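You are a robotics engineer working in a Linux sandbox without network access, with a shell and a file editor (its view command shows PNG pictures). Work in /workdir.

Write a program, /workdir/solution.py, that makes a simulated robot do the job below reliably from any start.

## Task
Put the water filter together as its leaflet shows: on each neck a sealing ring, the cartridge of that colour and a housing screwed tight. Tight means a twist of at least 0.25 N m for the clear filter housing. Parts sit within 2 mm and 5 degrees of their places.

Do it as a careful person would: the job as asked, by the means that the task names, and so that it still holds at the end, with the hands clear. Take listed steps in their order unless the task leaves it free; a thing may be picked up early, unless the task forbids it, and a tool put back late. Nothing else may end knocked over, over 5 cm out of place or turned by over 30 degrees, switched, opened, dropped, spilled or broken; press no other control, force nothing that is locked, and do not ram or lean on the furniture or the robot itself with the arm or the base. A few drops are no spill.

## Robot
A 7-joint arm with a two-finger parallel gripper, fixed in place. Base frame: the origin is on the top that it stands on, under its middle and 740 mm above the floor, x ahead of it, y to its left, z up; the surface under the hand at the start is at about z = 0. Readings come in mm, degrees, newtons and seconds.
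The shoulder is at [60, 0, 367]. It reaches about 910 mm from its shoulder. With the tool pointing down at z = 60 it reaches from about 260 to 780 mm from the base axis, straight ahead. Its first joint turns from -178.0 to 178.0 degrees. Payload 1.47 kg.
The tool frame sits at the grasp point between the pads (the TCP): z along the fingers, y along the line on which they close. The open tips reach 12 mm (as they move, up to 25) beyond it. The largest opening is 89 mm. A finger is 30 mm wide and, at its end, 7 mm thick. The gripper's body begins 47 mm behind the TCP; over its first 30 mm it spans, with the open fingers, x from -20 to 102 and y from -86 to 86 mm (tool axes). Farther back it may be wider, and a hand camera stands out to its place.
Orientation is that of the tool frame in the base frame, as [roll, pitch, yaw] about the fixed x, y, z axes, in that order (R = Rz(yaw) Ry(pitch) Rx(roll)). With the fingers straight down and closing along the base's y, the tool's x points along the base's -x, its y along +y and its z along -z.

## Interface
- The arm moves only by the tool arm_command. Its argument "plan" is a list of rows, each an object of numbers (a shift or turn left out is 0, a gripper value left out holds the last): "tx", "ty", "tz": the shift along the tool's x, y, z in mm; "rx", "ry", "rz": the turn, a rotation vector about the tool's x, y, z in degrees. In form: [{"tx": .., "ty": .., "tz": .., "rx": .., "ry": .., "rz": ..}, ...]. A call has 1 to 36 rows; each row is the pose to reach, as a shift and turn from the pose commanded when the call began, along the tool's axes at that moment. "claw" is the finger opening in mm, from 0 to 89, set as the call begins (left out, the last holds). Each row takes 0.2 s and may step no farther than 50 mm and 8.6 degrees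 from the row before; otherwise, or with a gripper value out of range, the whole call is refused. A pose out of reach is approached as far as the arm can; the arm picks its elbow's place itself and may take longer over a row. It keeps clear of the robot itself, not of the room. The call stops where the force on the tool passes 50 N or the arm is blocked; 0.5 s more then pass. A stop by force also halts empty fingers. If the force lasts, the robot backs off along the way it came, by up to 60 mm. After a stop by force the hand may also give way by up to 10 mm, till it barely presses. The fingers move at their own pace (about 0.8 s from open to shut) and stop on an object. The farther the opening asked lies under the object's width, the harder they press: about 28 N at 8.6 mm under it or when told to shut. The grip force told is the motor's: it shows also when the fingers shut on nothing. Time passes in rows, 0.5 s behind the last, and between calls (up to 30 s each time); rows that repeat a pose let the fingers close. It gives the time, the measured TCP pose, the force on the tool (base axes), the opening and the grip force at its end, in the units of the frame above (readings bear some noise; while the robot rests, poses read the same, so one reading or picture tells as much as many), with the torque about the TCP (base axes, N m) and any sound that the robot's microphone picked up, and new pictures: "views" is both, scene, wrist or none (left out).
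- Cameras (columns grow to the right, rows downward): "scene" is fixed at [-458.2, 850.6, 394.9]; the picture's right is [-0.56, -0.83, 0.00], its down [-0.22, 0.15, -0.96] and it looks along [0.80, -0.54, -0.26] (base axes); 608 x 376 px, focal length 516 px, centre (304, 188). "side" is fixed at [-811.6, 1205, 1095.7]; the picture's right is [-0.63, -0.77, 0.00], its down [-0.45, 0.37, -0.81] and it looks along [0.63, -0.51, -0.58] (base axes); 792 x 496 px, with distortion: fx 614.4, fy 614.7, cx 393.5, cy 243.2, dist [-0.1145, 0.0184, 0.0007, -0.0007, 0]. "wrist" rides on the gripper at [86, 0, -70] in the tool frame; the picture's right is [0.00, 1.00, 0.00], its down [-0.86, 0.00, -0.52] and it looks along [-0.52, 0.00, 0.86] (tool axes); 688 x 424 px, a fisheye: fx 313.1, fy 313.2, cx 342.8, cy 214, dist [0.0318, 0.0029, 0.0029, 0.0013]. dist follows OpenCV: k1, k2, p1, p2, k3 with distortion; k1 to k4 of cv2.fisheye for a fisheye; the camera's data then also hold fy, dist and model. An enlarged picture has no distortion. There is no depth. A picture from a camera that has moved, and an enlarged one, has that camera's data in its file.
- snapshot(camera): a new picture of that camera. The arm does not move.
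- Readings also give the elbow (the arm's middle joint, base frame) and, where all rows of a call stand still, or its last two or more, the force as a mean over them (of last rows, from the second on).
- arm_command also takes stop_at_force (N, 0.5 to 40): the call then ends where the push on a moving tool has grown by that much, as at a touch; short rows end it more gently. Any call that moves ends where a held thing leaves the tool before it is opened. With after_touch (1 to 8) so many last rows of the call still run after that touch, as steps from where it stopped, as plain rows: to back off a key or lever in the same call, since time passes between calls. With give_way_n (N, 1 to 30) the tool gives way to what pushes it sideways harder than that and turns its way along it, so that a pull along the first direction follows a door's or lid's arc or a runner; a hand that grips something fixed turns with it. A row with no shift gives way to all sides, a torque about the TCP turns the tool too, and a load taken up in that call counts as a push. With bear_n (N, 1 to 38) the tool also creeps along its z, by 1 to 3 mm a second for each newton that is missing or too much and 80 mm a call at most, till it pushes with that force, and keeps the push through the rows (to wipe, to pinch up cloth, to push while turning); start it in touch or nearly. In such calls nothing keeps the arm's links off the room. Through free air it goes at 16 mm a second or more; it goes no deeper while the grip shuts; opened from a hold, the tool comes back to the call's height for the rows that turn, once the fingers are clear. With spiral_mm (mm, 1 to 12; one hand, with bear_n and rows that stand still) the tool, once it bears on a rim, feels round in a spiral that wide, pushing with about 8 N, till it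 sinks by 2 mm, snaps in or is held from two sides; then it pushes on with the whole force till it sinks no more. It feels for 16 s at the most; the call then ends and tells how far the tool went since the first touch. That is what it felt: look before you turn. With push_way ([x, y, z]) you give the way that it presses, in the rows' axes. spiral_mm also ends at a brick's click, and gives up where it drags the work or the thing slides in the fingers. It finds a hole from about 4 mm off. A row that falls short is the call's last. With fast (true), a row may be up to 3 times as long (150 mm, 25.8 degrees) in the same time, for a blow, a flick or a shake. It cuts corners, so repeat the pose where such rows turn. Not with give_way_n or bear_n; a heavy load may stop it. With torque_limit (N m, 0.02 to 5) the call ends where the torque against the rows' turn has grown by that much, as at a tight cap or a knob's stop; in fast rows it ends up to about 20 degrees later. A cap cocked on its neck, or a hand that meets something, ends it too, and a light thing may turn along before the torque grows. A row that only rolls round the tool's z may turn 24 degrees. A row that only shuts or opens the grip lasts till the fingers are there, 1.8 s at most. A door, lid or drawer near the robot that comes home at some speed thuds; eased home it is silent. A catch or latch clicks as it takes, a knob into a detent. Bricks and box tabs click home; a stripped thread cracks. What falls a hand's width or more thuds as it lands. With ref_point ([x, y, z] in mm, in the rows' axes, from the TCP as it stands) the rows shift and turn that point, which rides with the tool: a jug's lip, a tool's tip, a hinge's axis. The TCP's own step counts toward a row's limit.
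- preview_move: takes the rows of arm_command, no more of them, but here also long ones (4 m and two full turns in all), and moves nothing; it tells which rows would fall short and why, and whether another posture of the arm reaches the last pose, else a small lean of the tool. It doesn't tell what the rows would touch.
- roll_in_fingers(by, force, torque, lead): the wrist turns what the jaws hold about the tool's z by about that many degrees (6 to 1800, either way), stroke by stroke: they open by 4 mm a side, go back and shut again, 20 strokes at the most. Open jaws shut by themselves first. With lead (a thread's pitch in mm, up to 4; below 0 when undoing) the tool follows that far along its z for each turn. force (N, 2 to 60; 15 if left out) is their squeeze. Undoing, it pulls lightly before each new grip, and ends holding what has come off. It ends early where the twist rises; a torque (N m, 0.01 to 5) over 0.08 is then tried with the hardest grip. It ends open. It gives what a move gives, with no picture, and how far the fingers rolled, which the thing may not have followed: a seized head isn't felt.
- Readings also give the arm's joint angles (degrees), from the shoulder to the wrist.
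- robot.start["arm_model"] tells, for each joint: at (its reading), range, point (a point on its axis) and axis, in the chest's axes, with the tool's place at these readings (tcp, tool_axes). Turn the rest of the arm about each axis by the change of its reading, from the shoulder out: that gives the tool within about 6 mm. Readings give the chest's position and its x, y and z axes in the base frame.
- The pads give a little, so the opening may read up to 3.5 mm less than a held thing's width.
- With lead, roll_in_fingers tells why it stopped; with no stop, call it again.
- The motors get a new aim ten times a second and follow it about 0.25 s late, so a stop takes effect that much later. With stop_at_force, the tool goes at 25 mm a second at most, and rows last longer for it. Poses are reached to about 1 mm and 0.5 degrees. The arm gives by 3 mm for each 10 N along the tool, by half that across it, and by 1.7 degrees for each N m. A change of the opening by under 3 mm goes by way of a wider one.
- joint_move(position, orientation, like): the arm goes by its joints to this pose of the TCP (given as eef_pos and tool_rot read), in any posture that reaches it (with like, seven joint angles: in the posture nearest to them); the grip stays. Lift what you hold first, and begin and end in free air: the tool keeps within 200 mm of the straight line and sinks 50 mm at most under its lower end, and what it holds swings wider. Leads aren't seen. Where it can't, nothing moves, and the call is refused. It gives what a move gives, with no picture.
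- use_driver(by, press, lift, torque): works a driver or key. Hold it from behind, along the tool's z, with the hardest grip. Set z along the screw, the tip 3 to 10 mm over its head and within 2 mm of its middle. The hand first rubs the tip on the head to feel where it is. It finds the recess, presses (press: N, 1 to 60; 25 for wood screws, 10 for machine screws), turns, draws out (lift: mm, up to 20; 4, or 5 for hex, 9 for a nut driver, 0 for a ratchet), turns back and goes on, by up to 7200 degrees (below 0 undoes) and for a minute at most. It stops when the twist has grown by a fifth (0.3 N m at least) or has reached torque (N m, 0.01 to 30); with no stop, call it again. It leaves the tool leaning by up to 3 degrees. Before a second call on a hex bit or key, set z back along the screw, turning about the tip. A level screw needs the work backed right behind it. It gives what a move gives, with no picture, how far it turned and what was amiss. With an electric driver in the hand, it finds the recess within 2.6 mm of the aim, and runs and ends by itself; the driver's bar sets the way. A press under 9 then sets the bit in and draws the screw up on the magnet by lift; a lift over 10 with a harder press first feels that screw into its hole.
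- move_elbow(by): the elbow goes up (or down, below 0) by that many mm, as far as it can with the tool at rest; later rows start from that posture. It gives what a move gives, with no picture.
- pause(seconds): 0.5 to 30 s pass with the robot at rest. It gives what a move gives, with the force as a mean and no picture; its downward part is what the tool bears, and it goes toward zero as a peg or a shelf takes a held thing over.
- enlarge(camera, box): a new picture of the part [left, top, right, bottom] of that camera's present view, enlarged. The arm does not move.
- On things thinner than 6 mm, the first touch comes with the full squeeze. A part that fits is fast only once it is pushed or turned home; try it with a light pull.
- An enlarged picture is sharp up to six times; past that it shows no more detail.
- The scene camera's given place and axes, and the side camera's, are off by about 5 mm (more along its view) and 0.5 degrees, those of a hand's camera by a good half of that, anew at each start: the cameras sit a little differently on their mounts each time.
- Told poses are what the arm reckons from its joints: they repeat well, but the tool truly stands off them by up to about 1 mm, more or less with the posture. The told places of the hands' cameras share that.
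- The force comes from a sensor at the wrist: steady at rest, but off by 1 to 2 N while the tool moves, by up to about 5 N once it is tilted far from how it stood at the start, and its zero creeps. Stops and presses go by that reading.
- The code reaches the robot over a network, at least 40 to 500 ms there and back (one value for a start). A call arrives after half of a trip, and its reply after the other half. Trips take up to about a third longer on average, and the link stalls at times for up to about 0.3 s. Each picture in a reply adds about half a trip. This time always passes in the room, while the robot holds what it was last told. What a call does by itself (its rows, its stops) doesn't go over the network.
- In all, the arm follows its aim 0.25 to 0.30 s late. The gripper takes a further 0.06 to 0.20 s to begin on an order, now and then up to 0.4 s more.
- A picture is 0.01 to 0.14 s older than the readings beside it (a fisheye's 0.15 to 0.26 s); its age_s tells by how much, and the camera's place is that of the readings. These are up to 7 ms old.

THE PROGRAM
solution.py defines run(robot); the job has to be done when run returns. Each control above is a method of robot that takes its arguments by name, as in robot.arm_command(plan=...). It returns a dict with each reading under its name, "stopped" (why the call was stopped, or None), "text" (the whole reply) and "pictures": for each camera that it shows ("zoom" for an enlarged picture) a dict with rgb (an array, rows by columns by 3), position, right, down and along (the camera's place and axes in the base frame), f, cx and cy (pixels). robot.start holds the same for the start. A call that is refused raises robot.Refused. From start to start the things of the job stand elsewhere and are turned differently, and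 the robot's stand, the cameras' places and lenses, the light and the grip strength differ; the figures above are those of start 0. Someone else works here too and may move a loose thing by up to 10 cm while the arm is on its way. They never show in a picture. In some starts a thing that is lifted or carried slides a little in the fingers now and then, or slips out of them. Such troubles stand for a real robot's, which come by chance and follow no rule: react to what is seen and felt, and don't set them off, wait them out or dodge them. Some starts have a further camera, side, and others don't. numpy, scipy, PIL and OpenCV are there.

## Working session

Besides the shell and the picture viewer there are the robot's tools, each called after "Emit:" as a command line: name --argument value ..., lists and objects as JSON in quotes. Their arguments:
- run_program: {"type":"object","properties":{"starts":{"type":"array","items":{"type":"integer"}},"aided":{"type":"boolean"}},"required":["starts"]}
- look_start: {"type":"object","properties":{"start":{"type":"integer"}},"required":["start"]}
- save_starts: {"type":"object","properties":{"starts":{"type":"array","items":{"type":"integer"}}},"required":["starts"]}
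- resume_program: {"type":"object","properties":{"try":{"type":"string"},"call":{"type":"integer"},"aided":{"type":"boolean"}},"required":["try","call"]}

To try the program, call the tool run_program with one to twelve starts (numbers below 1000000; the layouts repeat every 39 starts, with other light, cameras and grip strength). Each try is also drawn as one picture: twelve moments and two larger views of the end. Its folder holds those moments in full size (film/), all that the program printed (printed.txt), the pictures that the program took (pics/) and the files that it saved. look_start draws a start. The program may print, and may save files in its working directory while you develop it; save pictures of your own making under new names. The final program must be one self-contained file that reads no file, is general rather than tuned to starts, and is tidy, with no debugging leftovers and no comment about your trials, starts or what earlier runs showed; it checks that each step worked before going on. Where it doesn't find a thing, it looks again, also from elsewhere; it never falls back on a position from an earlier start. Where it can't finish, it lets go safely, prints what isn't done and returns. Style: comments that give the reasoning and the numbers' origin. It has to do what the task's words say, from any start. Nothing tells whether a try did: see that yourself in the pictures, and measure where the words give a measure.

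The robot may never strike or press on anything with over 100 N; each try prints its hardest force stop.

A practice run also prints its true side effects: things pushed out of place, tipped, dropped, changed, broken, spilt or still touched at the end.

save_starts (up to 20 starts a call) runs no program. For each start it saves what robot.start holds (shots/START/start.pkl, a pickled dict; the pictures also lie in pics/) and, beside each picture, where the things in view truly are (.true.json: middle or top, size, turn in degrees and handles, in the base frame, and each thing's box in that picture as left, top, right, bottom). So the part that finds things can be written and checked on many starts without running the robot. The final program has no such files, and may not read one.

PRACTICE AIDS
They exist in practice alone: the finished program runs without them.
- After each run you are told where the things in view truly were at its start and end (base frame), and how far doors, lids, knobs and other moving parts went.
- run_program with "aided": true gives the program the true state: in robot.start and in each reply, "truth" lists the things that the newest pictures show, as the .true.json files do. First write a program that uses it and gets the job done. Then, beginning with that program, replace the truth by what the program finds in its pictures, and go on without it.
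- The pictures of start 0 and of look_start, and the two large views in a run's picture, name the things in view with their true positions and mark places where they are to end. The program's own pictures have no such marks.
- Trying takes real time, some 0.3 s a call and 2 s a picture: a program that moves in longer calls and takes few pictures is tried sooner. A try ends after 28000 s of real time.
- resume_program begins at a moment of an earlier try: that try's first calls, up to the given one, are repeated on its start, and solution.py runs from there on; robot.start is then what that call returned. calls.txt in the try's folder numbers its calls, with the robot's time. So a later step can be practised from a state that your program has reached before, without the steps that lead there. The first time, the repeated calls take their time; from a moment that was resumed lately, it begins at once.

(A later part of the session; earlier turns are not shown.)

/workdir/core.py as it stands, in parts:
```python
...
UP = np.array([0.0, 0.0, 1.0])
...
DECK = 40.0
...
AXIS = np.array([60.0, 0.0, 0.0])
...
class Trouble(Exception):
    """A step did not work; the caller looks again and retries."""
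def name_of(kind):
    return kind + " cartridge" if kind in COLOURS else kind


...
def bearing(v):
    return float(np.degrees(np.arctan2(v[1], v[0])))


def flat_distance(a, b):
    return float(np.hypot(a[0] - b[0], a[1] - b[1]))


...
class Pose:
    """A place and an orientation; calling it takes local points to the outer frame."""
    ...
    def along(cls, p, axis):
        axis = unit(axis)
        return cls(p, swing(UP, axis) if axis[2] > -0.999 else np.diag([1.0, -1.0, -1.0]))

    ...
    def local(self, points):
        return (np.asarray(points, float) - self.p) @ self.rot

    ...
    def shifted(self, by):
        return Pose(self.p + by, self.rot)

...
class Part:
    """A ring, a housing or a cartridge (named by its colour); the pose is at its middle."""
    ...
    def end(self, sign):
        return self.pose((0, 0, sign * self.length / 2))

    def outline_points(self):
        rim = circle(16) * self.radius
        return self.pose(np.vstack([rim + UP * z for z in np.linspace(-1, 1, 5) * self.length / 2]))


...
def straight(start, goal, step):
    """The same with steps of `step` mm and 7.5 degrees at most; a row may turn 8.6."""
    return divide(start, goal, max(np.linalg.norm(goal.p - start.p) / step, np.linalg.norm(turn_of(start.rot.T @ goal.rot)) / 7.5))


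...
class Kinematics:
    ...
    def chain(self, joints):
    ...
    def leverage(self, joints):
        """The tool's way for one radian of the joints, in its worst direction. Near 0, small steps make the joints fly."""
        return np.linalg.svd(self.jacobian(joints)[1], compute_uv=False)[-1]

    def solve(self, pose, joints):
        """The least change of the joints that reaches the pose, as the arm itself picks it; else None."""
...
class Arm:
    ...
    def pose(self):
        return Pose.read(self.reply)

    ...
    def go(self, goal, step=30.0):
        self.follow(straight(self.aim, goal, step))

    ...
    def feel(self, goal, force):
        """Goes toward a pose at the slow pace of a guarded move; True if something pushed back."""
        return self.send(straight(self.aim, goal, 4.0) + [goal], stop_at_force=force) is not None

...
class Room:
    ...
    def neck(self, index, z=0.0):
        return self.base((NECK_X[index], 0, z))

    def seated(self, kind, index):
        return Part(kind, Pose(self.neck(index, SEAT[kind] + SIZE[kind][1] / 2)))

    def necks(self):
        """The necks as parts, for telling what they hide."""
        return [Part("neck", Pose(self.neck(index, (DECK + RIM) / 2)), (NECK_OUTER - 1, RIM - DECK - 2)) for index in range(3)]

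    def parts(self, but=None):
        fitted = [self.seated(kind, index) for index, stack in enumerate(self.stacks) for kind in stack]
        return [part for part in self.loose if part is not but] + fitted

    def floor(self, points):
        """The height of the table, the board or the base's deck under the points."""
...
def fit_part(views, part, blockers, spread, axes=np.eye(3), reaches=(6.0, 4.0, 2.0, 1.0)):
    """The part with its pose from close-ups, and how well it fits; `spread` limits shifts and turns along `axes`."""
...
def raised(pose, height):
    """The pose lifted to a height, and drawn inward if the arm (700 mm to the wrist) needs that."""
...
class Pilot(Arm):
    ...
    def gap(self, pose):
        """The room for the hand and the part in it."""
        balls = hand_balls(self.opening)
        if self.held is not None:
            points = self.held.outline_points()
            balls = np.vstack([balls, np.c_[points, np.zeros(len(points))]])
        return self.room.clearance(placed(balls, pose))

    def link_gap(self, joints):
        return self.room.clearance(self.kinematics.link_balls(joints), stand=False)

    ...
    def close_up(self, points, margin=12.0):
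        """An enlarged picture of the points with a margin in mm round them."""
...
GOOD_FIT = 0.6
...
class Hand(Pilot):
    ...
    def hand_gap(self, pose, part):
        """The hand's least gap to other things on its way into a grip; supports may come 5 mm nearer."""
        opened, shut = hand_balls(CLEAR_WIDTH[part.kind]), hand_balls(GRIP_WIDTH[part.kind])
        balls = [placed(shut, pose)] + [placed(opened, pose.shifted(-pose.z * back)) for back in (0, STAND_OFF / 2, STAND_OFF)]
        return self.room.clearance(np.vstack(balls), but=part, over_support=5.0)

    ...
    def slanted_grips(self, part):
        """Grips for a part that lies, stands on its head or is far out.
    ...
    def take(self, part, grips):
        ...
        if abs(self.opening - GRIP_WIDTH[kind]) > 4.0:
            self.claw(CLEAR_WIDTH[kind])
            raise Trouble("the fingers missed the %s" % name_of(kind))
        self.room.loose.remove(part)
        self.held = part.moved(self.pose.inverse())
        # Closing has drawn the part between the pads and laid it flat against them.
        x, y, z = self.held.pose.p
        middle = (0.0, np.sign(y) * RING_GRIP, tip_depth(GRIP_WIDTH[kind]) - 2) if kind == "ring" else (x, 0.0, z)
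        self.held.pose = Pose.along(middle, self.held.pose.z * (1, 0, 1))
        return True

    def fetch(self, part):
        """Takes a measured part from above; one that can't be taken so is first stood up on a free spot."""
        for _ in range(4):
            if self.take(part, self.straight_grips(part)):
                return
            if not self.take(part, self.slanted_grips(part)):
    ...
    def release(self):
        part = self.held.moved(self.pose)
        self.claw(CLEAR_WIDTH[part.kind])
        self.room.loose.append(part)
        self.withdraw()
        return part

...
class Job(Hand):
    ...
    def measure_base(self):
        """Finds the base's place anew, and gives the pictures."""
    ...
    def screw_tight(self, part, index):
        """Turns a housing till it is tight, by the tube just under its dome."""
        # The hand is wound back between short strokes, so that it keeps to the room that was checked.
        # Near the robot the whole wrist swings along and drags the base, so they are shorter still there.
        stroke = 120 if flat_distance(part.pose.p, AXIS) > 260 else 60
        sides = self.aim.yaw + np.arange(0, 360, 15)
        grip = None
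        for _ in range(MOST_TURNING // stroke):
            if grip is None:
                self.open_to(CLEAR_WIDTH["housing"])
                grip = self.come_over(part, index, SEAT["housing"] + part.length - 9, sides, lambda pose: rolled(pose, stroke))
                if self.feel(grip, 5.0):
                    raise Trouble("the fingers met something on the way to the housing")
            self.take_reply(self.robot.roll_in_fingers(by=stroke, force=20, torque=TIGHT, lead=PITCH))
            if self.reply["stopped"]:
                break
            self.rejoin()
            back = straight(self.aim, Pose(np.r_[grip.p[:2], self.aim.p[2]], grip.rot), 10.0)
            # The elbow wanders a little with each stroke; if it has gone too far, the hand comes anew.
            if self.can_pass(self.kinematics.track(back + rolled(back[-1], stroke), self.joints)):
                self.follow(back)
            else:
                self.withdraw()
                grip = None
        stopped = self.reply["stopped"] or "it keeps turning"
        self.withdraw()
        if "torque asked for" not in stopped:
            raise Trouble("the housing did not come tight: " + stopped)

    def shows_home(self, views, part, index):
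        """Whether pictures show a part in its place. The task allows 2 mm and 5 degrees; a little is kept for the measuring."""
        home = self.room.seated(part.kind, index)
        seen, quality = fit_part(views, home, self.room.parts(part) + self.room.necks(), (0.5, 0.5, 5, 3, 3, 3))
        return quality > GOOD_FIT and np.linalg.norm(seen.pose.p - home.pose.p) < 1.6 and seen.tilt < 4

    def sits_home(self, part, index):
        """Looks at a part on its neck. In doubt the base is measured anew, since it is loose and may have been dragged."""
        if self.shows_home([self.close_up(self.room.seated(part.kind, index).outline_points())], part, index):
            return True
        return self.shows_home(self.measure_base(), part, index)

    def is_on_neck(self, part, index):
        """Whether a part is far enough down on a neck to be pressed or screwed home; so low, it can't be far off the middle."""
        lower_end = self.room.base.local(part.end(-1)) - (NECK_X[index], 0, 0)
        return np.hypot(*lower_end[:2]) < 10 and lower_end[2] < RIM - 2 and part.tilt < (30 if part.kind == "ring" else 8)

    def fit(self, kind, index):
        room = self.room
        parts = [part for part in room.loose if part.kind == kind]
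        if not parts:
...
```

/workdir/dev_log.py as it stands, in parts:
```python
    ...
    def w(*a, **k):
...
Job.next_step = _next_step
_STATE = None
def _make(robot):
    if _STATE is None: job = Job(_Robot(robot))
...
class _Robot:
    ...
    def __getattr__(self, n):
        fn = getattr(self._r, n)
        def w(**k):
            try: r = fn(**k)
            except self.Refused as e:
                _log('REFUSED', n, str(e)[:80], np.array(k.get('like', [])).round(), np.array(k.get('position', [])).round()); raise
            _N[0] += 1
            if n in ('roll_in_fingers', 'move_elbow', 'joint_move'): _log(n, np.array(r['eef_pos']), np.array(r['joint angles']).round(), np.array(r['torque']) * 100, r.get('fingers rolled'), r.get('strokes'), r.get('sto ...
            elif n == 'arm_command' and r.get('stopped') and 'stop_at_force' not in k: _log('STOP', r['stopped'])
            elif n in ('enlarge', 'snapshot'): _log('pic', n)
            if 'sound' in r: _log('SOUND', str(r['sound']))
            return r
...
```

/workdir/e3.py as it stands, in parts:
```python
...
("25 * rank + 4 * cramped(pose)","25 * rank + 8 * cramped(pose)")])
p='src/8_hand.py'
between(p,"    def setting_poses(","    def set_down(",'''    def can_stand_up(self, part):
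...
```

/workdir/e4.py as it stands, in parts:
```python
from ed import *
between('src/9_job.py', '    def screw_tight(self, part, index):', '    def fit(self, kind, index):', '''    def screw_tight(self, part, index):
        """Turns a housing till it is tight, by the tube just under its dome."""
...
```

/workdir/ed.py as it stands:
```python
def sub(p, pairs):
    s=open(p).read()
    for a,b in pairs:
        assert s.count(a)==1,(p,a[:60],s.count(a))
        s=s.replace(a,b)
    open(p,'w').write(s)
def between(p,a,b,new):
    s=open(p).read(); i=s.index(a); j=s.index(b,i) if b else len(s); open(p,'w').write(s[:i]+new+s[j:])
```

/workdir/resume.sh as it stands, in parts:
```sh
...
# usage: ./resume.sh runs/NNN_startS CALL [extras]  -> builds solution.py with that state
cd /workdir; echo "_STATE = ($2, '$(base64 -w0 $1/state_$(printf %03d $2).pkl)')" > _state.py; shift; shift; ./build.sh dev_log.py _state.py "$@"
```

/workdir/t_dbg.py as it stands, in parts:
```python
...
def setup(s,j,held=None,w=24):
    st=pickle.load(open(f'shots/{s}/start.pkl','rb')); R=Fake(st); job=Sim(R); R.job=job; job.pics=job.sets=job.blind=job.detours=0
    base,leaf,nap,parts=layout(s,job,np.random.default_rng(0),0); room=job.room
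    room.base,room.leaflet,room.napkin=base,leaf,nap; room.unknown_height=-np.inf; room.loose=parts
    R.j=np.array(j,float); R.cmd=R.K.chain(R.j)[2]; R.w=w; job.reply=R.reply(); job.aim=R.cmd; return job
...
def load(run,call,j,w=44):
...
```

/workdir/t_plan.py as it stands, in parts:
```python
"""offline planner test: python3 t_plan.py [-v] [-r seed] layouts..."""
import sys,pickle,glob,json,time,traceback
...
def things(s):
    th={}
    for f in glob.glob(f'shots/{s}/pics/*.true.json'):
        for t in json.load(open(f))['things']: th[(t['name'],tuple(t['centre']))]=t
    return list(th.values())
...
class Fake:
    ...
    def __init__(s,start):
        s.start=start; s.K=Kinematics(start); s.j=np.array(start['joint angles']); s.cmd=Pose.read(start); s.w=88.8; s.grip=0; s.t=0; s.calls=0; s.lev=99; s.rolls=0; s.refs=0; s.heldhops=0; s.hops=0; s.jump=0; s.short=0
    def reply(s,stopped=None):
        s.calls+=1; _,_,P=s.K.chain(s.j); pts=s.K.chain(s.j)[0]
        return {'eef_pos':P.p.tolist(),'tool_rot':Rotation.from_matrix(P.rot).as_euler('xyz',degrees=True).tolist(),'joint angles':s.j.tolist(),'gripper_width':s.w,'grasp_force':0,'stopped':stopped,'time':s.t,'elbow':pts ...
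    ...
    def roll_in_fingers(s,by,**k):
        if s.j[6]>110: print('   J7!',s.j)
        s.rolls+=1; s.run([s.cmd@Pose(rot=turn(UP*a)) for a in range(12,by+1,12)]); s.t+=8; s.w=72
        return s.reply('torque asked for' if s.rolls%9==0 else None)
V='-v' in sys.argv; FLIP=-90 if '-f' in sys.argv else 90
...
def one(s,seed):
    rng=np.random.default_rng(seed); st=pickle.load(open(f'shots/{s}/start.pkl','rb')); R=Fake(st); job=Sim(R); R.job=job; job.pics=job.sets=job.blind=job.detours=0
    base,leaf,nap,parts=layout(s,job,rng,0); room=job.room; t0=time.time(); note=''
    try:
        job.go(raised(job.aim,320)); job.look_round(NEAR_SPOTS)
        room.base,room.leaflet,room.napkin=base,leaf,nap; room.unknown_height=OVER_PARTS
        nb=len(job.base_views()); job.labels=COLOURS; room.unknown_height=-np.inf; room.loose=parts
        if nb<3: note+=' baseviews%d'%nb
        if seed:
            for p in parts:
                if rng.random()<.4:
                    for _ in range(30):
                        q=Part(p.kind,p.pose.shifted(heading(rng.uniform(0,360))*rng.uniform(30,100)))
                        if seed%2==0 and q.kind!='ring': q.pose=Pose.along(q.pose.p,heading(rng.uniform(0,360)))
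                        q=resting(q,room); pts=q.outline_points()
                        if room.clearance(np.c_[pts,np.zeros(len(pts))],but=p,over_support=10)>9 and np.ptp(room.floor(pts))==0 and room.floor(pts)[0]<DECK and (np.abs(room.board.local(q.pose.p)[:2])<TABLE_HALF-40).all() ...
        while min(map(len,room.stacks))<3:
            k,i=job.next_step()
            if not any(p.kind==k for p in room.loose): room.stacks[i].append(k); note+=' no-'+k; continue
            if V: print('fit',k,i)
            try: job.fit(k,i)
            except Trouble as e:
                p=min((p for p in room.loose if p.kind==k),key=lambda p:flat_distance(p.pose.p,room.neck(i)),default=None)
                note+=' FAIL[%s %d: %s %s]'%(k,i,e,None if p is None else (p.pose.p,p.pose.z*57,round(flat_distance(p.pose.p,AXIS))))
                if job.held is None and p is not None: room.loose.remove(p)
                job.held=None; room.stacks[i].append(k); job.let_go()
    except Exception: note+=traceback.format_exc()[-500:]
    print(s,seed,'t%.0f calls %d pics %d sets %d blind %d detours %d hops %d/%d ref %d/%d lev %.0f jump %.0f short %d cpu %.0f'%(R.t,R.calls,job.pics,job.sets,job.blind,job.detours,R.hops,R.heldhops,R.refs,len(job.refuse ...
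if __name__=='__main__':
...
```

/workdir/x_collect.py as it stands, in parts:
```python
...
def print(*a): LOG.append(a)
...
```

```bash
cd /workdir && cat > e5.py <<'EOF'
from ed import *
between('src/9_job.py', '    def shows_home(self, views, part, index):', '    def is_on_neck(', '''    def sits_home(self, part, index):
        """Looks at a part on its neck. The task allows 2 mm and 5 degrees; a little is kept for the measuring."""
        def look(views):
            home = self.room.seated(part.kind, index)
            seen, quality = fit_part(views, home, self.room.parts(part) + self.room.necks(), (0.5, 0.5, 5, 3, 3, 3))
            return quality > GOOD_FIT and np.linalg.norm(seen.pose.p - home.pose.p) < 1.6 and seen.tilt < 4, quality

        sits, quality = look([self.close_up(self.room.seated(part.kind, index).outline_points())])
        # The base is loose. If the picture is unclear, or screwing may have dragged the base, it is measured anew.
        if not sits and (quality < GOOD_FIT or part.kind == "housing"):
            sits, _ = look(self.measure_base())
        return sits

''')
sub('src/8_hand.py', [
('''        self.held.pose = Pose.along(middle, self.held.pose.z * (1, 0, 1))
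        return True
''', '''        self.held.pose = Pose.along(middle, self.held.pose.z * (1, 0, 1))
        # A part that is caught on a neck would take the loose base along, so it is tried with a light pull.
        if self.room.floor(part.pose.p)[0] == DECK and self.feel(self.aim.shifted(UP * 12), 8.0):
            self.go(grip)
            self.release()
            raise Trouble("the %s is caught on the base" % name_of(kind))
        return True
'''),
])
sub('dev_log.py', [
('''        def w(**k):
            try: r = fn(**k)
''', '''        def w(**k):
            if _time.time() - _T0 > _LIMIT: raise KeyError('time is up')
            try: r = fn(**k)
'''),
('_STATE = None\n', '_STATE = None; _LIMIT = 2700\n'),
])
sub('t_plan.py', [("s.reply('torque asked for' if s.rolls%9==0 else None)", "s.reply('torque asked for' if s.rolls%1080==0 else None)"), ("s.rolls+=1;", "s.rolls+=by;")])
EOF
python3 e5.py && ./build.sh && cp core.py t_plan.py off/ && cd off && ls -la | head && export OMP_NUM_THREADS=1 OPENBLAS_NUM_THREADS=1 && (timeout 500 python3 t_plan.py 13 12 0 > ../p1.txt 2>&1 & timeout 500 python3 t_plan.py 21 14 17 20 > ../p2.txt 2>&1; wait); cat ../p1.txt ../p2.txt
```

```text
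total 120
drwxr-xr-x  2 agent agent   4096 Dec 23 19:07 .
drwxr-xr-x 11 agent agent   4096 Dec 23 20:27 ..
-rw-r--r--  1 agent agent 103177 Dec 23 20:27 core.py
lrwxrwxrwx  1 agent agent      8 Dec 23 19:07 shots -> ../shots
-rw-r--r--  1 agent agent   7741 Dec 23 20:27 t_plan.py
13 0 t1086 calls 362 pics 55 sets 2 blind 0 detours 22 hops 82/36 ref 22/1 lev 27 jump 14 short 0 cpu 70 
   J7! [ 75. -37. -79. 163. 120. -43. 111.]
   J7! [ 75. -38. -79. 163. 120. -44. 111.]
   J7! [ 75. -39. -79. 164. 119. -44. 112.]
   J7! [ 76. -40. -79. 164. 118. -45. 113.]
   J7! [ 76. -41. -79. 164. 117. -46. 114.]
   J7! [ 76. -41. -79. 164. 117. -47. 114.]
   J7! [ 76. -42. -79. 164. 116. -48. 115.]
   J7! [ 76. -43. -79. 164. 115. -48. 116.]
   J7! [ 77. -44. -79. 164. 115. -49. 116.]
   J7! [ 77. -45. -79. 165. 114. -50. 117.]
   J7! [ 77. -46. -80. 165. 114. -51. 117.]
   J7! [ 77. -47. -80. 165. 113. -52. 118.]
   J7! [ 77. -48. -80. 165. 112. -52. 118.]
   J7! [ 77. -49. -80. 165. 112. -53. 119.]
   J7! [ 78. -50. -80. 165. 111. -54. 119.]
   J7! [ 78. -51. -80. 165. 111. -55. 120.]
   J7! [ 78. -52. -80. 165. 110. -55. 120.]
   J7! [ 78. -52. -80. 165. 110. -56. 121.]
   J7! [ 44. -32. -74. 165. 125. -39. 111.]
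   J7! [ 44. -33. -74. 165. 125. -39. 111.]
   J7! [ 45. -33. -74. 165. 124. -40. 112.]
   J7! [ 45. -34. -74. 165. 123. -40. 113.]
   J7! [ 45. -35. -74. 166. 123. -41. 114.]
   J7! [ 45. -36. -75. 166. 122. -41. 114.]
   J7! [ 46. -36. -75. 166. 121. -42. 115.]
   J7! [ 46. -37. -75. 166. 121. -43. 116.]
   J7! [ 46. -38. -75. 166. 120. -43. 117.]
   J7! [ 46. -39. -75. 166. 119. -44. 117.]
   J7! [ 47. -40. -75. 166. 119. -45. 118.]
   J7! [ 47. -41. -75. 167. 118. -46. 119.]
   J7! [ 47. -42. -76. 167. 117. -46. 119.]
   J7! [ 47. -42. -76. 167. 117. -47. 120.]
   J7! [ 48. -43. -76. 167. 116. -48. 121.]
   J7! [ 48. -44. -76. 167. 115. -49. 121.]
   J7! [ 48. -45. -76. 167. 115. -49. 122.]
   J7! [ 48. -46. -77. 167. 114. -50. 122.]
12 0 t1036 calls 338 pics 47 sets 0 blind 0 detours 20 hops 81/39 ref 43/2 lev 15 jump 12 short 0 cpu 66 
0 0 t718 calls 211 pics 47 sets 0 blind 0 detours 7 hops 23/11 ref 8/1 lev 33 jump 11 short 0 cpu 26 
21 0 t784 calls 273 pics 46 sets 0 blind 0 detours 18 hops 63/26 ref 15/0 lev 27 jump 12 short 0 cpu 113  FAIL[housing 1: there is no way to the neck (array([ 326., -472.,   51.]), array([ 0.,  0., 57.]), 542)]
14 0 t733 calls 213 pics 51 sets 1 blind 0 detours 5 hops 16/3 ref 10/0 lev 25 jump 12 short 0 cpu 20 
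17 0 t733 calls 205 pics 51 sets 1 blind 0 detours 4 hops 11/0 ref 0/0 lev 27 jump 11 short 0 cpu 15 
20 0 t666 calls 175 pics 45 sets 0 blind 0 detours 1 hops 4/4 ref 0/0 lev 38 jump 11 short 0 cpu 15  FAIL[white 0: there is no way to grip the white cartridge (array([  66., -474.,   16.]), array([-5., 57.,  0.]), 474)]
```

```bash
cd /workdir && cat x_roll.py; grep -l "roll_in_fingers" runs/*/calls.txt; cat runs/017_start0/printed.txt | head -40 | cut -c1-250; grep -n "roll_in" runs/030_start52/log.txt | tail -14 | cut -c1-200
```

```text
def run(robot):
    np.set_printoptions(suppress=True, precision=0, linewidth=200)
    arm = Arm.__new__(Arm); arm.robot = robot; arm.reply = robot.start; arm.aim = Pose.read(robot.start); arm.held = None
    def show(tag): print(tag, 't%.0f' % arm.reply['time'], arm.pose.p, 'yaw%.0f' % arm.pose.yaw, arm.joints, arm.reply.get('fingers rolled'), arm.reply.get('strokes'), arm.reply.get('stopped'), arm.opening)
    show('start')
    for by in (60, 120, 240):
        arm.take_reply(robot.roll_in_fingers(by=by, force=20, torque=.33, lead=2)); arm.rejoin(); show(by)
    arm.claw(62)
    arm.follow(sweep(arm.aim, Pose(arm.aim.p, tool_down(bearing(arm.aim.p - AXIS))), 30)); show('twist 0')
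    for by in (120, 900):
        arm.take_reply(robot.roll_in_fingers(by=by, force=20, torque=.33, lead=2)); arm.rejoin(); show(by)
runs/011_start0/calls.txt
runs/016_start0/calls.txt
runs/017_start0/calls.txt
runs/018_start0/calls.txt
runs/018_start28/calls.txt
runs/030_start52/calls.txt
start t496 [220. 415. 137.] yaw-180 [  78.   15.   -8.  134.    4.   31. -114.] None None None 61.6
60 t503 [219. 415. 136.] yaw120 [ 70.  15.  -1. 134.   0.  31. -51.] 60.0 1 None 71.6
120 t511 [220. 415. 136.] yaw0 [ 72.  15.  -3. 134.   2.  31.  68.] 120.0 2 None 72.8
240 t530 [219. 415. 135.] yaw-60 [ 80.  15. -10. 134.   5.  31. 125.] 240.0 3 None 72.8
twist 0 t536 [219. 414. 135.] yaw69 [ 57.  15.  11. 135.  -6.  30.   4.] None None None 61.6
120 t545 [219. 415. 134.] yaw-51 [ 69.  15.   0. 134.  -0.  30. 120.] 120.0 2 None 72.8
900 t593 [219. 415. 131.] yaw-12 [ 57.  16.  12. 134.  -7.  30.  87.] 536.0 5 the twist at the wrist rose to the torque asked for 72.8
534: 435   782 1196   roll_in_fingers [235.7 -71.9 136.9] [ 59.  -6. -76. 156. 166. -25. 102.] [ 3. 16.  0.] 120.00 2 None
540: 444   809 1241   roll_in_fingers [235.  -70.4 137.9] [ 60.  -6. -76. 156. 167. -26. 101.] [6. 6. 1.] 120.00 2 None
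546: 453   836 1297   roll_in_fingers [233.6 -70.3 137.3] [ 67. -11. -79. 157. 156. -27. 114.] [ 6. 13.  1.] 81.00 3 the twist at the wrist rose to the torque asked for
664: 583  1050 1568   roll_in_fingers [242.  -57.4 137.3] [-111.  -22.   78.  160. -138.  -32.  -82.] [ 4. 17.  1.] 1.00 2 the twist at the wrist rose to the torque asked for
722: 622  1129 1699   roll_in_fingers [ 184.7 -118.8  137. ] [ 52. -44. -75. 168. 116. -48. -70.] [ 3. 17.  0.] 120.00 3 None
726: 628  1154 1726   roll_in_fingers [ 185.4 -118.8  136.8] [ 38. -16. -67. 162. 147. -28.  -1.] [ 6. 16.  0.] 120.00 2 None
730: 634  1173 1766   roll_in_fingers [ 184.9 -118.8  136.5] [ 52. -44. -76. 168. 116. -48. -70.] [ 1. 21.  0.] 120.00 3 None
734: 640  1198 1796   roll_in_fingers [ 185.1 -119.3  136.1] [ 37. -16. -68. 162. 148. -28.  -2.] [-2. 17.  0.] 120.00 2 None
738: 646  1217 1838   roll_in_fingers [ 185.  -119.1  137.1] [ 53. -45. -76. 168. 116. -49. -69.] [ 0. 22.  0.] 120.00 3 None
742: 652  1242 1859   roll_in_fingers [ 185.3 -119.1  137.6] [ 38. -16. -68. 162. 147. -28.  -2.] [-2. 22.  1.] 120.00 2 None
746: 658  1261 1894   roll_in_fingers [ 185.1 -119.4  136. ] [ 53. -44. -76. 168. 116. -48. -70.] [-2. 23.  0.] 120.00 3 None
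750: 664  1287 1918   roll_in_fingers [ 184.3 -118.6  136.5] [ 38. -16. -68. 162. 148. -28.  -2.] [ 0. 26.  0.] 120.00 2 None
754: 670  1305 1949   roll_in_fingers [ 184.8 -118.7  136. ] [ 52. -44. -75. 168. 116. -48. -70.] [-1. 23.  0.] 120.00 3 None
758: 676  1331 1974   roll_in_fingers [ 184.8 -118.9  136.4] [ 53. -45. -76. 168. 115. -49. -74.] [ 4. 30.  1.] 1.00 2 the twist at the wrist rose to the torque asked for
```

```bash
cd /workdir && cat > e6.py <<'EOF'
from ed import *
sub('src/9_job.py', [
('''        stroke = 120 if flat_distance(part.pose.p, AXIS) > 260 else 60
        sides = self.aim.yaw + np.arange(0, 360, 15)
''', '''        stroke = 180 if flat_distance(part.pose.p, AXIS) > 260 else 60
        # A stroke has to end before the last joint reads 120, so it begins with the hand twisted back by some 75 degrees.
        sides = bearing(part.pose.p - AXIS) + np.array(sorted(range(-150, 151, 15), key=lambda twist: abs(twist - 80)))
'''),
])
sub('t_plan.py', [("if s.j[6]>110: print('   J7!',s.j)", "if s.j[6]+by>125: s.j7+=1"), ("s.rolls=0;", "s.rolls=0; s.j7=0;"), ("    print(s,seed,'t%", "    if R.j7: note+=' J7x%d'%R.j7\n    print(s,seed,'t%")])
EOF
python3 e6.py && ./build.sh && cp core.py t_plan.py off/ && cat t_dbg.py && export OMP_NUM_THREADS=1 OPENBLAS_NUM_THREADS=1 && cd off && (timeout 500 python3 t_plan.py -v 21 > ../p1.txt 2>&1 & timeout 500 python3 t_plan.py -v 20 12 > ../p2.txt 2>&1; wait); cat ../p1.txt ../p2.txt | cut -c1-200
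```

```text
import sys; sys.argv=sys.argv[:1]
from t_plan import *
def setup(s,j,held=None,w=24):
    st=pickle.load(open(f'shots/{s}/start.pkl','rb')); R=Fake(st); job=Sim(R); R.job=job; job.pics=job.sets=job.blind=job.detours=0
    base,leaf,nap,parts=layout(s,job,np.random.default_rng(0),0); room=job.room
    room.base,room.leaflet,room.napkin=base,leaf,nap; room.unknown_height=-np.inf; room.loose=parts
    R.j=np.array(j,float); R.cmd=R.K.chain(R.j)[2]; R.w=w; job.reply=R.reply(); job.aim=R.cmd; return job
if __name__=='__main__':
  for j in ([-38,-45,-79,169,-69,48,142],[58,-35,-98,165,-77,36,-8]):
    job=setup(21,j); K=job.kinematics; print(job.aim.p,job.link_gap(job.joints),K.leverage(job.joints))
    jj=job.joints
    for P in straight(job.aim,raised(job.aim,300),20):
        jj=K.solve(P,jj)
        if jj is None: print('none'); break
        print(P.p,jj,round(K.leverage(jj)),round(job.link_gap(jj)),round(job.gap(P)),K.chain(jj)[0][3])
def load(run,call,j,w=44):
    s=int(run.split('start')[1])%39; job=setup(s,j,w=w)
    def ob(o):
        if isinstance(o, tuple) and isinstance(o[0], str): return Pose(o[1], o[2]) if o[0] == 'P' else Part(o[1], ob(o[2]))
        if isinstance(o, list): return [ob(x) for x in o]
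        return o
    state,room=pickle.load(open('runs/%s/state_%03d.pkl'%(run,call),'rb'))
    for k,v in room.items(): setattr(job.room,k,ob(v))
    job.labels=state['labels']; return job
     travel face [ 171. -210.  315.] hops 2 [-21. -65. -32. 160. -31.  78.  18.] 0.5s
     travel face [-127. -283.  315.] hops 3 [-120.  -29.   -3.  147.   -2.   57.    2.] 0.9s
fit ring 0
     travel take [ 251. -190.   95.] hops 5 [ 55.  32. -83. 163.  71.  34.  12.] 1.4s
   took ring [ 230. -184.   22.] angle 0 [ 35.  38. -59. 158.  89.  32.  -2.]
fit ring 1
     travel face [ 224. -275.  147.] hops 4 [-57.  -6.  -2. 159.  -1.  27. -30.] 1.7s
   took ring [ 230. -279.   22.] angle 0 [-59.  20.   2. 154.  -6.   6.  39.]
     travel carry_to [   9. -213.  101.] hops 4 [ -44.   24.  -74.  157. -125.  -28.  -64.] 3.3s
fit ring 2
     travel face [ 224. -370.  147.] hops 4 [-64.   7.  -2. 142.   0.  30. -31.] 1.0s
   took ring [ 230. -374.   22.] angle 0 [-60.  28.  -3. 138.   5.  15.  24.]
     travel carry_to [ -66. -237.  101.] hops 3 [-15.  23. -88. 165.  60.  27.  51.] 4.4s
fit white 0
   took white [-249. -424.   52.] angle 0 [-98.  38. -29. 114.  30.  36. -66.]
     travel carry_to [ 115. -219.  148.] hops 4 [ 27. -40. -84. 156. 120. -48.  39.] 3.3s
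fit black 1
     travel face [-252. -302.  177.] hops 4 [-132.    7.   -4.  136.    1.   37.   30.] 1.4s
   took black [-259. -304.   52.] angle 0 [-138.   23.    1.  135.   -1.   23.  -44.]
     travel carry_to [  30. -219.  148.] hops 3 [  4. -40. -83. 157. 120. -48.  33.] 4.1s
fit orange 2
     travel face [-163. -303.  177.] hops 3 [-122.   -2.   -4.  147.   -0.   35.   76.] 0.7s
   took orange [-170. -300.   52.] angle 0 [-120.   15.   -6.  148.    6.   17.  -49.]
     travel carry_to [ -55. -219.  148.] hops 4 [-11. -43. -88. 152. 119. -50.  -4.] 4.0s
fit housing 0
     travel face [ 104. -340.  188.] hops 3 [-81. -10.  -2. 153.  -0.  36.  77.] 0.9s
   took housing [  97. -343.   63.] angle 0 [-68.   8. -14. 155.   6.  18. -50.]
     travel carry_to [ 115. -219.  222.] hops 4 [ 14. -40. -66. 150. 136. -58.  26.] 5.1s
     travel come_over [ 115. -219.  187.] hops 0 [ 28. -70. -75. 157. 112. -78. -98.] 3.4s
fit housing 1
     travel face [321. -79. 173.] hops 3 [ -9. -12.  -2. 157. -12.  48. -26.] 0.9s
     travel take [298. -89. 138.] hops 2 [ 35. -35. -70. 168. -56.  41.  -7.] 0.7s
   took housing [298. -89.  51.] angle 0 [ 62. -17. -99. 167. -60.  20.  -4.]
     travel carry_to None hops 0 [ 62. -17. -99. 167. -60.  20.  -4.] 64.9s
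fit housing 2
     travel face [ 320. -468.  176.] hops 3 [-60.  24.  -1. 112.   1.  44. -31.] 0.7s
   took housing [ 326. -472.   51.] angle 0 [-50.  36. -11. 111.  12.  34.  37.]
     travel carry_to [ -55. -219.  222.] hops 4 [-22. -42. -72. 146. 133. -60.   0.] 6.2s
21 0 t783 calls 272 pics 46 sets 0 blind 0 detours 18 hops 62/26 ref 15/0 lev 31 jump 12 short 0 cpu 118  FAIL[housing 1: there is no way to the neck (array([ 326., -472.,   51.]), array([ 0.,  0., 57
fit ring 0
   took ring [ 530. -184.   22.] angle 0 [-24.  34.   1. 124.  -2.  22.  69.]
fit ring 1
   took ring [ 530. -279.   22.] angle 0 [-37.  40.   5. 113.  -6.  27.  63.]
fit ring 2
   took ring [ 530. -374.   22.] angle 0 [-45.  53.   9.  88. -11.  40.  59.]
     travel carry_to [ 234. -237.  101.] hops 4 [ 40.  28. -80. 159.  62.  31. 112.] 4.1s
fit white 0
     travel take None hops 0 [-46.  30. -46. 120.  32.  47.  -8.] 0.0s
     travel take None hops 0 [-46.  30. -46. 120.  32.  47.  -8.] 1.9s
fit black 1
   took black [ 124. -411.   52.] angle 0 [-41.  26. -36. 138.  36.  25. -71.]
fit orange 2
   took orange [ 231. -326.   52.] angle 0 [-47.  15. -13. 149.  11.  16.  37.]
fit housing 0
   took housing [ 429. -373.   63.] angle 0 [-45.  31.  -0. 116.   0.  33.  45.]
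fit housing 1
   took housing [ 558. -101.   51.] angle 0 [ -1.  31. -11. 119.  11.  30. -52.]
fit housing 2
   took housing [ 615. -193.   63.] angle 0 [-22.  41.   3.  99.  -3.  41. -43.]
20 0 t603 calls 163 pics 45 sets 0 blind 0 detours 1 hops 4/4 ref 0/0 lev 38 jump 11 short 0 cpu 17  FAIL[white 0: there is no way to grip the white cartridge (array([  66., -474.,   16.]), array([-5.
     travel face [  98. -291.  315.] hops 3 [-96. -41.  13. 154.   9.  61.   6.] 0.8s
fit ring 0
     travel face [308.  52. 144.] hops 4 [ 20. -10.  -3. 162. -14.  42. -24.] 1.7s
     travel take [308.  47.  95.] hops 4 [-95.  38.  86. 165. -76.  40. -73.] 1.1s
   took ring [293.  32.  22.] angle 0 [-77.  43.  63. 160. -94.  38. -61.]
     travel carry_to [257. -79. 101.] hops 7 [  40.   24.  -78.  158. -122.  -28.   14.] 5.2s
fit ring 1
     travel face [357. -42. 147.] hops 4 [ -7. -10.  -1. 163.  -0.  27. -76.] 0.8s
   took ring [360. -35.  22.] angle 0 [-13.  19.   4. 158. -21.   4.  57.]
     travel carry_to [ 197. -140.  101.] hops 4 [  25.   37.  -88.  165. -107.  -39.  154.] 6.1s
fit ring 2
     travel face [424. -96. 147.] hops 5 [-14.   3.  -0. 148.   0.  29.  46.] 1.2s
   took ring [ 427. -102.   22.] angle 0 [-18.  23.  -1. 148.   1.   9.  26.]
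     travel carry_to [ 131. -209.  101.] hops 4 [-132.   26.   76.  157.  122.  -30.  132.] 3.4s
fit white 0
     travel face [ 178. -339.  177.] hops 4 [-69.  -5.  -1. 151.  -0.  34.  76.] 1.3s
   took white [ 172. -343.   52.] angle 0 [-70.  13.  -1. 151.   1.  15.  74.]
     travel carry_to [236. -74. 148.] hops 4 [ 66. -23. -74. 159. 139. -35. 135.] 5.4s
fit black 1
     travel face [ -40. -370.  177.] hops 3 [-102.   -1.   -3.  146.   -0.   35.  -30.] 1.5s
   took black [ -38. -377.   52.] angle 0 [-103.   17.   -1.  145.    1.   18.   44.]
     travel carry_to [ 176. -134.  148.] hops 4 [ 36. -25. -68. 162. 137. -36.  22.] 5.4s
fit orange 2
     travel face [ 108. -455.  177.] hops 4 [-82.  11.  -2. 130.   1.  38.  30.] 0.8s
   took orange [ 105. -462.   52.] angle 0 [-90.  26.   6. 130.  -6.  25. -56.]
     travel carry_to [ 116. -194.  148.] hops 3 [ 24. -37. -78. 160. 123. -45.  56.] 4.2s
fit housing 0
     travel face [388.  54. 188.] hops 3 [ 10. -12.  -0. 156.  -0.  36. -61.] 1.3s
   took housing [390.  61.  63.] angle 0 [ -4.   7.  13. 156.  -5.  17.  49.]
     travel carry_to [236. -74. 222.] hops 4 [ 55. -38. -56. 156. 141. -55. 136.] 6.7s
fit housing 1
     travel face [476. -39. 188.] hops 5 [ -5.   3.  -0. 138.   0.  38. -30.] 0.8s
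   took housing [483. -36.  63.] angle 0 [ -3.  18.  -2. 138.   2.  24.  44.]
     travel carry_to [ 176. -134.  222.] hops 4 [ 26. -40. -52. 158. 142. -56. 125.] 5.8s
fit housing 2
     travel face [307. 174. 176.] hops 5 [ 35. -16.   1. 162.   0.  34. -31.] 1.0s
   took housing [310. 181.  51.] angle 0 [ 22.   6.  12. 161.  -6.  12.  50.]
     travel carry_to [ 116. -194.  222.] hops 4 [  0. -31. -56. 153. 147. -51. -29.] 7.3s
12 0 t1035 calls 338 pics 47 sets 0 blind 0 detours 20 hops 82/38 ref 41/1 lev 15 jump 12 short 0 cpu 73  J7x36
```

```bash
cd /workdir && export OMP_NUM_THREADS=1 OPENBLAS_NUM_THREADS=1 && cat > t_x.py <<'EOF'
from t_dbg import *
job=setup(21,[62,-17,-99,167,-60,20,-4],w=48.4); K=job.kinematics; room=job.room
room.stacks=[['ring','white','housing'],['ring','black'],['ring','orange']]
hs=[p for p in room.loose if p.kind=='housing']; print([p.pose.p for p in hs])
h=min(hs,key=lambda p:flat_distance(p.pose.p,job.aim.p)); room.loose=[p for p in hs if p is not h and p.pose.p[1]<-400]
job.held=Part('housing',Pose.along((0,0,39),(0,0,-1)))
print(job.aim.p, job.gap(job.aim), job.link_gap(job.joints), K.leverage(job.joints))
jj=job.joints
for P in straight(job.aim,raised(job.aim,400),20):
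    jj=K.solve(P,jj)
    if jj is None: print('none'); break
    print(P.p,jj,round(K.leverage(jj)),round(job.link_gap(jj)),round(job.gap(P)),K.chain(jj)[0][3])
print('----')
job=setup(20,[-46,30,-46,120,32,47,-8],w=44); room=job.room
w=[p for p in room.loose if p.kind=='white'][0]; print(w.pose.p,w.pose.z, room.leaflet.local(w.pose.p), room.leaflet.local(w.end(1)), room.leaflet.local(w.end(-1)), room.board.local(w.pose.p))
print([ (t['name'],t['centre'],t['yaw']) for t in things(20) if 'leaf' in t['name']], room.board.local(room.leaflet.p))
g=list(job.slanted_grips(w)); print(len(g))
for p in g: print(p.p,p.z*57, job.hand_gap(p,w))
EOF
python3 t_x.py
```

```text
[array([298., -89.,  51.]), array([ 326., -472.,   51.]), array([  97., -343.,   63.])]
[297. -90.  88.] -2.3435749957179723 142.5434342835419 30.78064753581468
[297. -90. 107.] [ 43. -20. -78. 169. -53.  25. -10.] 46 153 14 [ 30. -98. 646.]
[297. -90. 127.] [ 35. -28. -70. 169. -53.  34.  -9.] 63 141 28 [ -11. -110.  634.]
[297. -90. 146.] [ 31. -35. -64. 168. -52.  41. -10.] 75 135 46 [ -43. -116.  621.]
[297. -90. 166.] [ 28. -40. -60. 168. -49.  48. -11.] 82 133 65 [ -68. -120.  608.]
[297. -90. 185.] [ 27. -45. -55. 167. -47.  54. -12.] 87 132 84 [ -86. -122.  596.]
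[297. -90. 205.] [ 26. -49. -52. 166. -44.  59. -12.] 92 132 104 [-100. -124.  585.]
[297. -90. 224.] [ 26. -52. -49. 164. -42.  63. -13.] 95 132 123 [-111. -126.  576.]
[297. -90. 244.] [ 26. -54. -46. 162. -39.  67. -13.] 99 132 128 [-118. -127.  569.]
[297. -90. 263.] [ 26. -56. -43. 160. -37.  71. -13.] 102 132 128 [-122. -128.  564.]
[297. -90. 283.] [ 26. -57. -41. 158. -35.  75. -14.] 106 133 128 [-125. -130.  561.]
[297. -90. 302.] [ 27. -57. -39. 155. -33.  78. -14.] 109 133 128 [-126. -131.  559.]
[297. -90. 322.] [ 27. -58. -37. 153. -31.  81. -14.] 112 134 128 [-126. -131.  559.]
[297. -90. 341.] [ 28. -58. -35. 150. -29.  84. -14.] 114 135 128 [-125. -132.  560.]
[297. -90. 361.] [ 28. -57. -33. 147. -28.  87. -14.] 116 136 128 [-123. -132.  561.]
[297. -90. 380.] [ 29. -57. -32. 144. -27.  89. -15.] 118 137 131 [-121. -131.  564.]
[297. -90. 400.] [ 29. -56. -31. 140. -25.  92. -15.] 119 138 136 [-117. -131.  568.]
----
[  66. -474.   16.] [-0.  1.  0.] [226.  11.  16.] [229. -29.  16.] [223.  51.  16.] [249. 195.  16.]
[('filter leaflet', [292.0, -554.0, 133.0], -180.0)] [ 23. 184.   0.]
0
```

```bash
cd /workdir && ls shots/20/pics; python3 - <<'EOF'
import json,glob,cv2
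for f in glob.glob('/workdir/shots/20/pics/*.true.json'):
    for t in json.load(open(f))['things']:
        if 'white' in t['name'] or 'leaf' in t['name']: print(f[-22:],t)
EOF
ls runs/014_start6 runs/014_start6/pics | head -30
```

```text
000_scene.json
000_scene.png
000_scene.true.json
000_side.json
000_side.png
000_side.true.json
000_wrist.json
000_wrist.png
000_wrist.true.json
cs/000_wrist.true.json {'name': 'white filter cartridge', 'centre': [66.0, -474.0, 16.0], 'size': [32.0, 32.0, 80.0], 'yaw': 5.0, 'tilt': 90, 'foot_top_z': [-5.0, 37.0], 'box': [130, -137, 221, -84]}
cs/000_wrist.true.json {'name': 'filter leaflet', 'centre': [292.0, -554.0, 133.0], 'size': [420.0, 193.0, 265.0], 'yaw': -180.0, 'tilt': 0, 'foot_top_z': [0.0, 265.0], 'box': [-24, -157, 275, 371]}
ics/000_side.true.json {'name': 'white filter cartridge', 'centre': [66.0, -474.0, 16.0], 'size': [32.0, 32.0, 80.0], 'yaw': 5.0, 'tilt': 90, 'foot_top_z': [-5.0, 37.0], 'box': [164, 206, 192, 225]}
ics/000_side.true.json {'name': 'filter leaflet', 'centre': [292.0, -554.0, 133.0], 'size': [420.0, 193.0, 265.0], 'yaw': -180.0, 'tilt': 0, 'foot_top_z': [0.0, 265.0], 'box': [14, 117, 195, 437]}
cs/000_scene.true.json {'name': 'white filter cartridge', 'centre': [66.0, -474.0, 16.0], 'size': [32.0, 32.0, 80.0], 'yaw': 5.0, 'tilt': 90, 'foot_top_z': [-5.0, 37.0], 'box': [266, 179, 282, 189]}
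cs/000_scene.true.json {'name': 'filter leaflet', 'centre': [292.0, -554.0, 133.0], 'size': [420.0, 193.0, 265.0], 'yaw': -180.0, 'tilt': 0, 'foot_top_z': [0.0, 265.0], 'box': [130, 107, 271, 247]}
runs/014_start6:
cal.pkl
calls.txt
data.pkl
film
film.png
pics
printed.txt
solution.py

runs/014_start6/pics:
000_scene.json
000_scene.png
000_side.json
000_side.png
000_wrist.json
000_wrist.png
005_wrist.json
005_wrist.png
008_wrist.json
008_wrist.png
012_wrist.json
012_wrist.png
015_wrist.json
015_wrist.png
019_wrist.json
019_wrist.png
022_wrist.json
022_wrist.png
026_wrist.json
```

Emit:
look_start --start 20

```text
time: 0.0
eef_pos: [372.4, -284.3, 320.3]
tool_rot: [-180.0, 0.0, 180.0]
force: [0.0, 0.0, 0.0]
torque: [0.0, 0.0, 0.0]
gripper_width: 88.9
grasp_force: 0.2
joint angles: [-49.2, -8.5, 6.6, 127.3, 1.1, 61.1, 136.8]
elbow: [70.0, -2.0, 665.0]
chest position: [-0.2, 0.1, 366.8]
chest axes: [[1.0, 0.0, 0.0], [0.0, 1.0, 0.0], [0.0, 0.0, 1.0]]
pictures: runs/031_start20/pics/000_scene.png, runs/031_start20/pics/000_wrist.png, runs/031_start20/pics/000_side.png
```

```bash
cd /workdir && python3 - <<'EOF'
import cv2
a=cv2.imread('shots/20/pics/000_side.png'); b=cv2.imread('shots/20/pics/000_scene.png')
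a=cv2.resize(a[110:330,10:300],None,fx=3,fy=3,interpolation=cv2.INTER_CUBIC); b=cv2.resize(b[90:255,120:340],None,fx=4,fy=4,interpolation=cv2.INTER_CUBIC)
cv2.imwrite('m.png',cv2.hconcat([a,b]))
EOF
```

```text
(no output)
```

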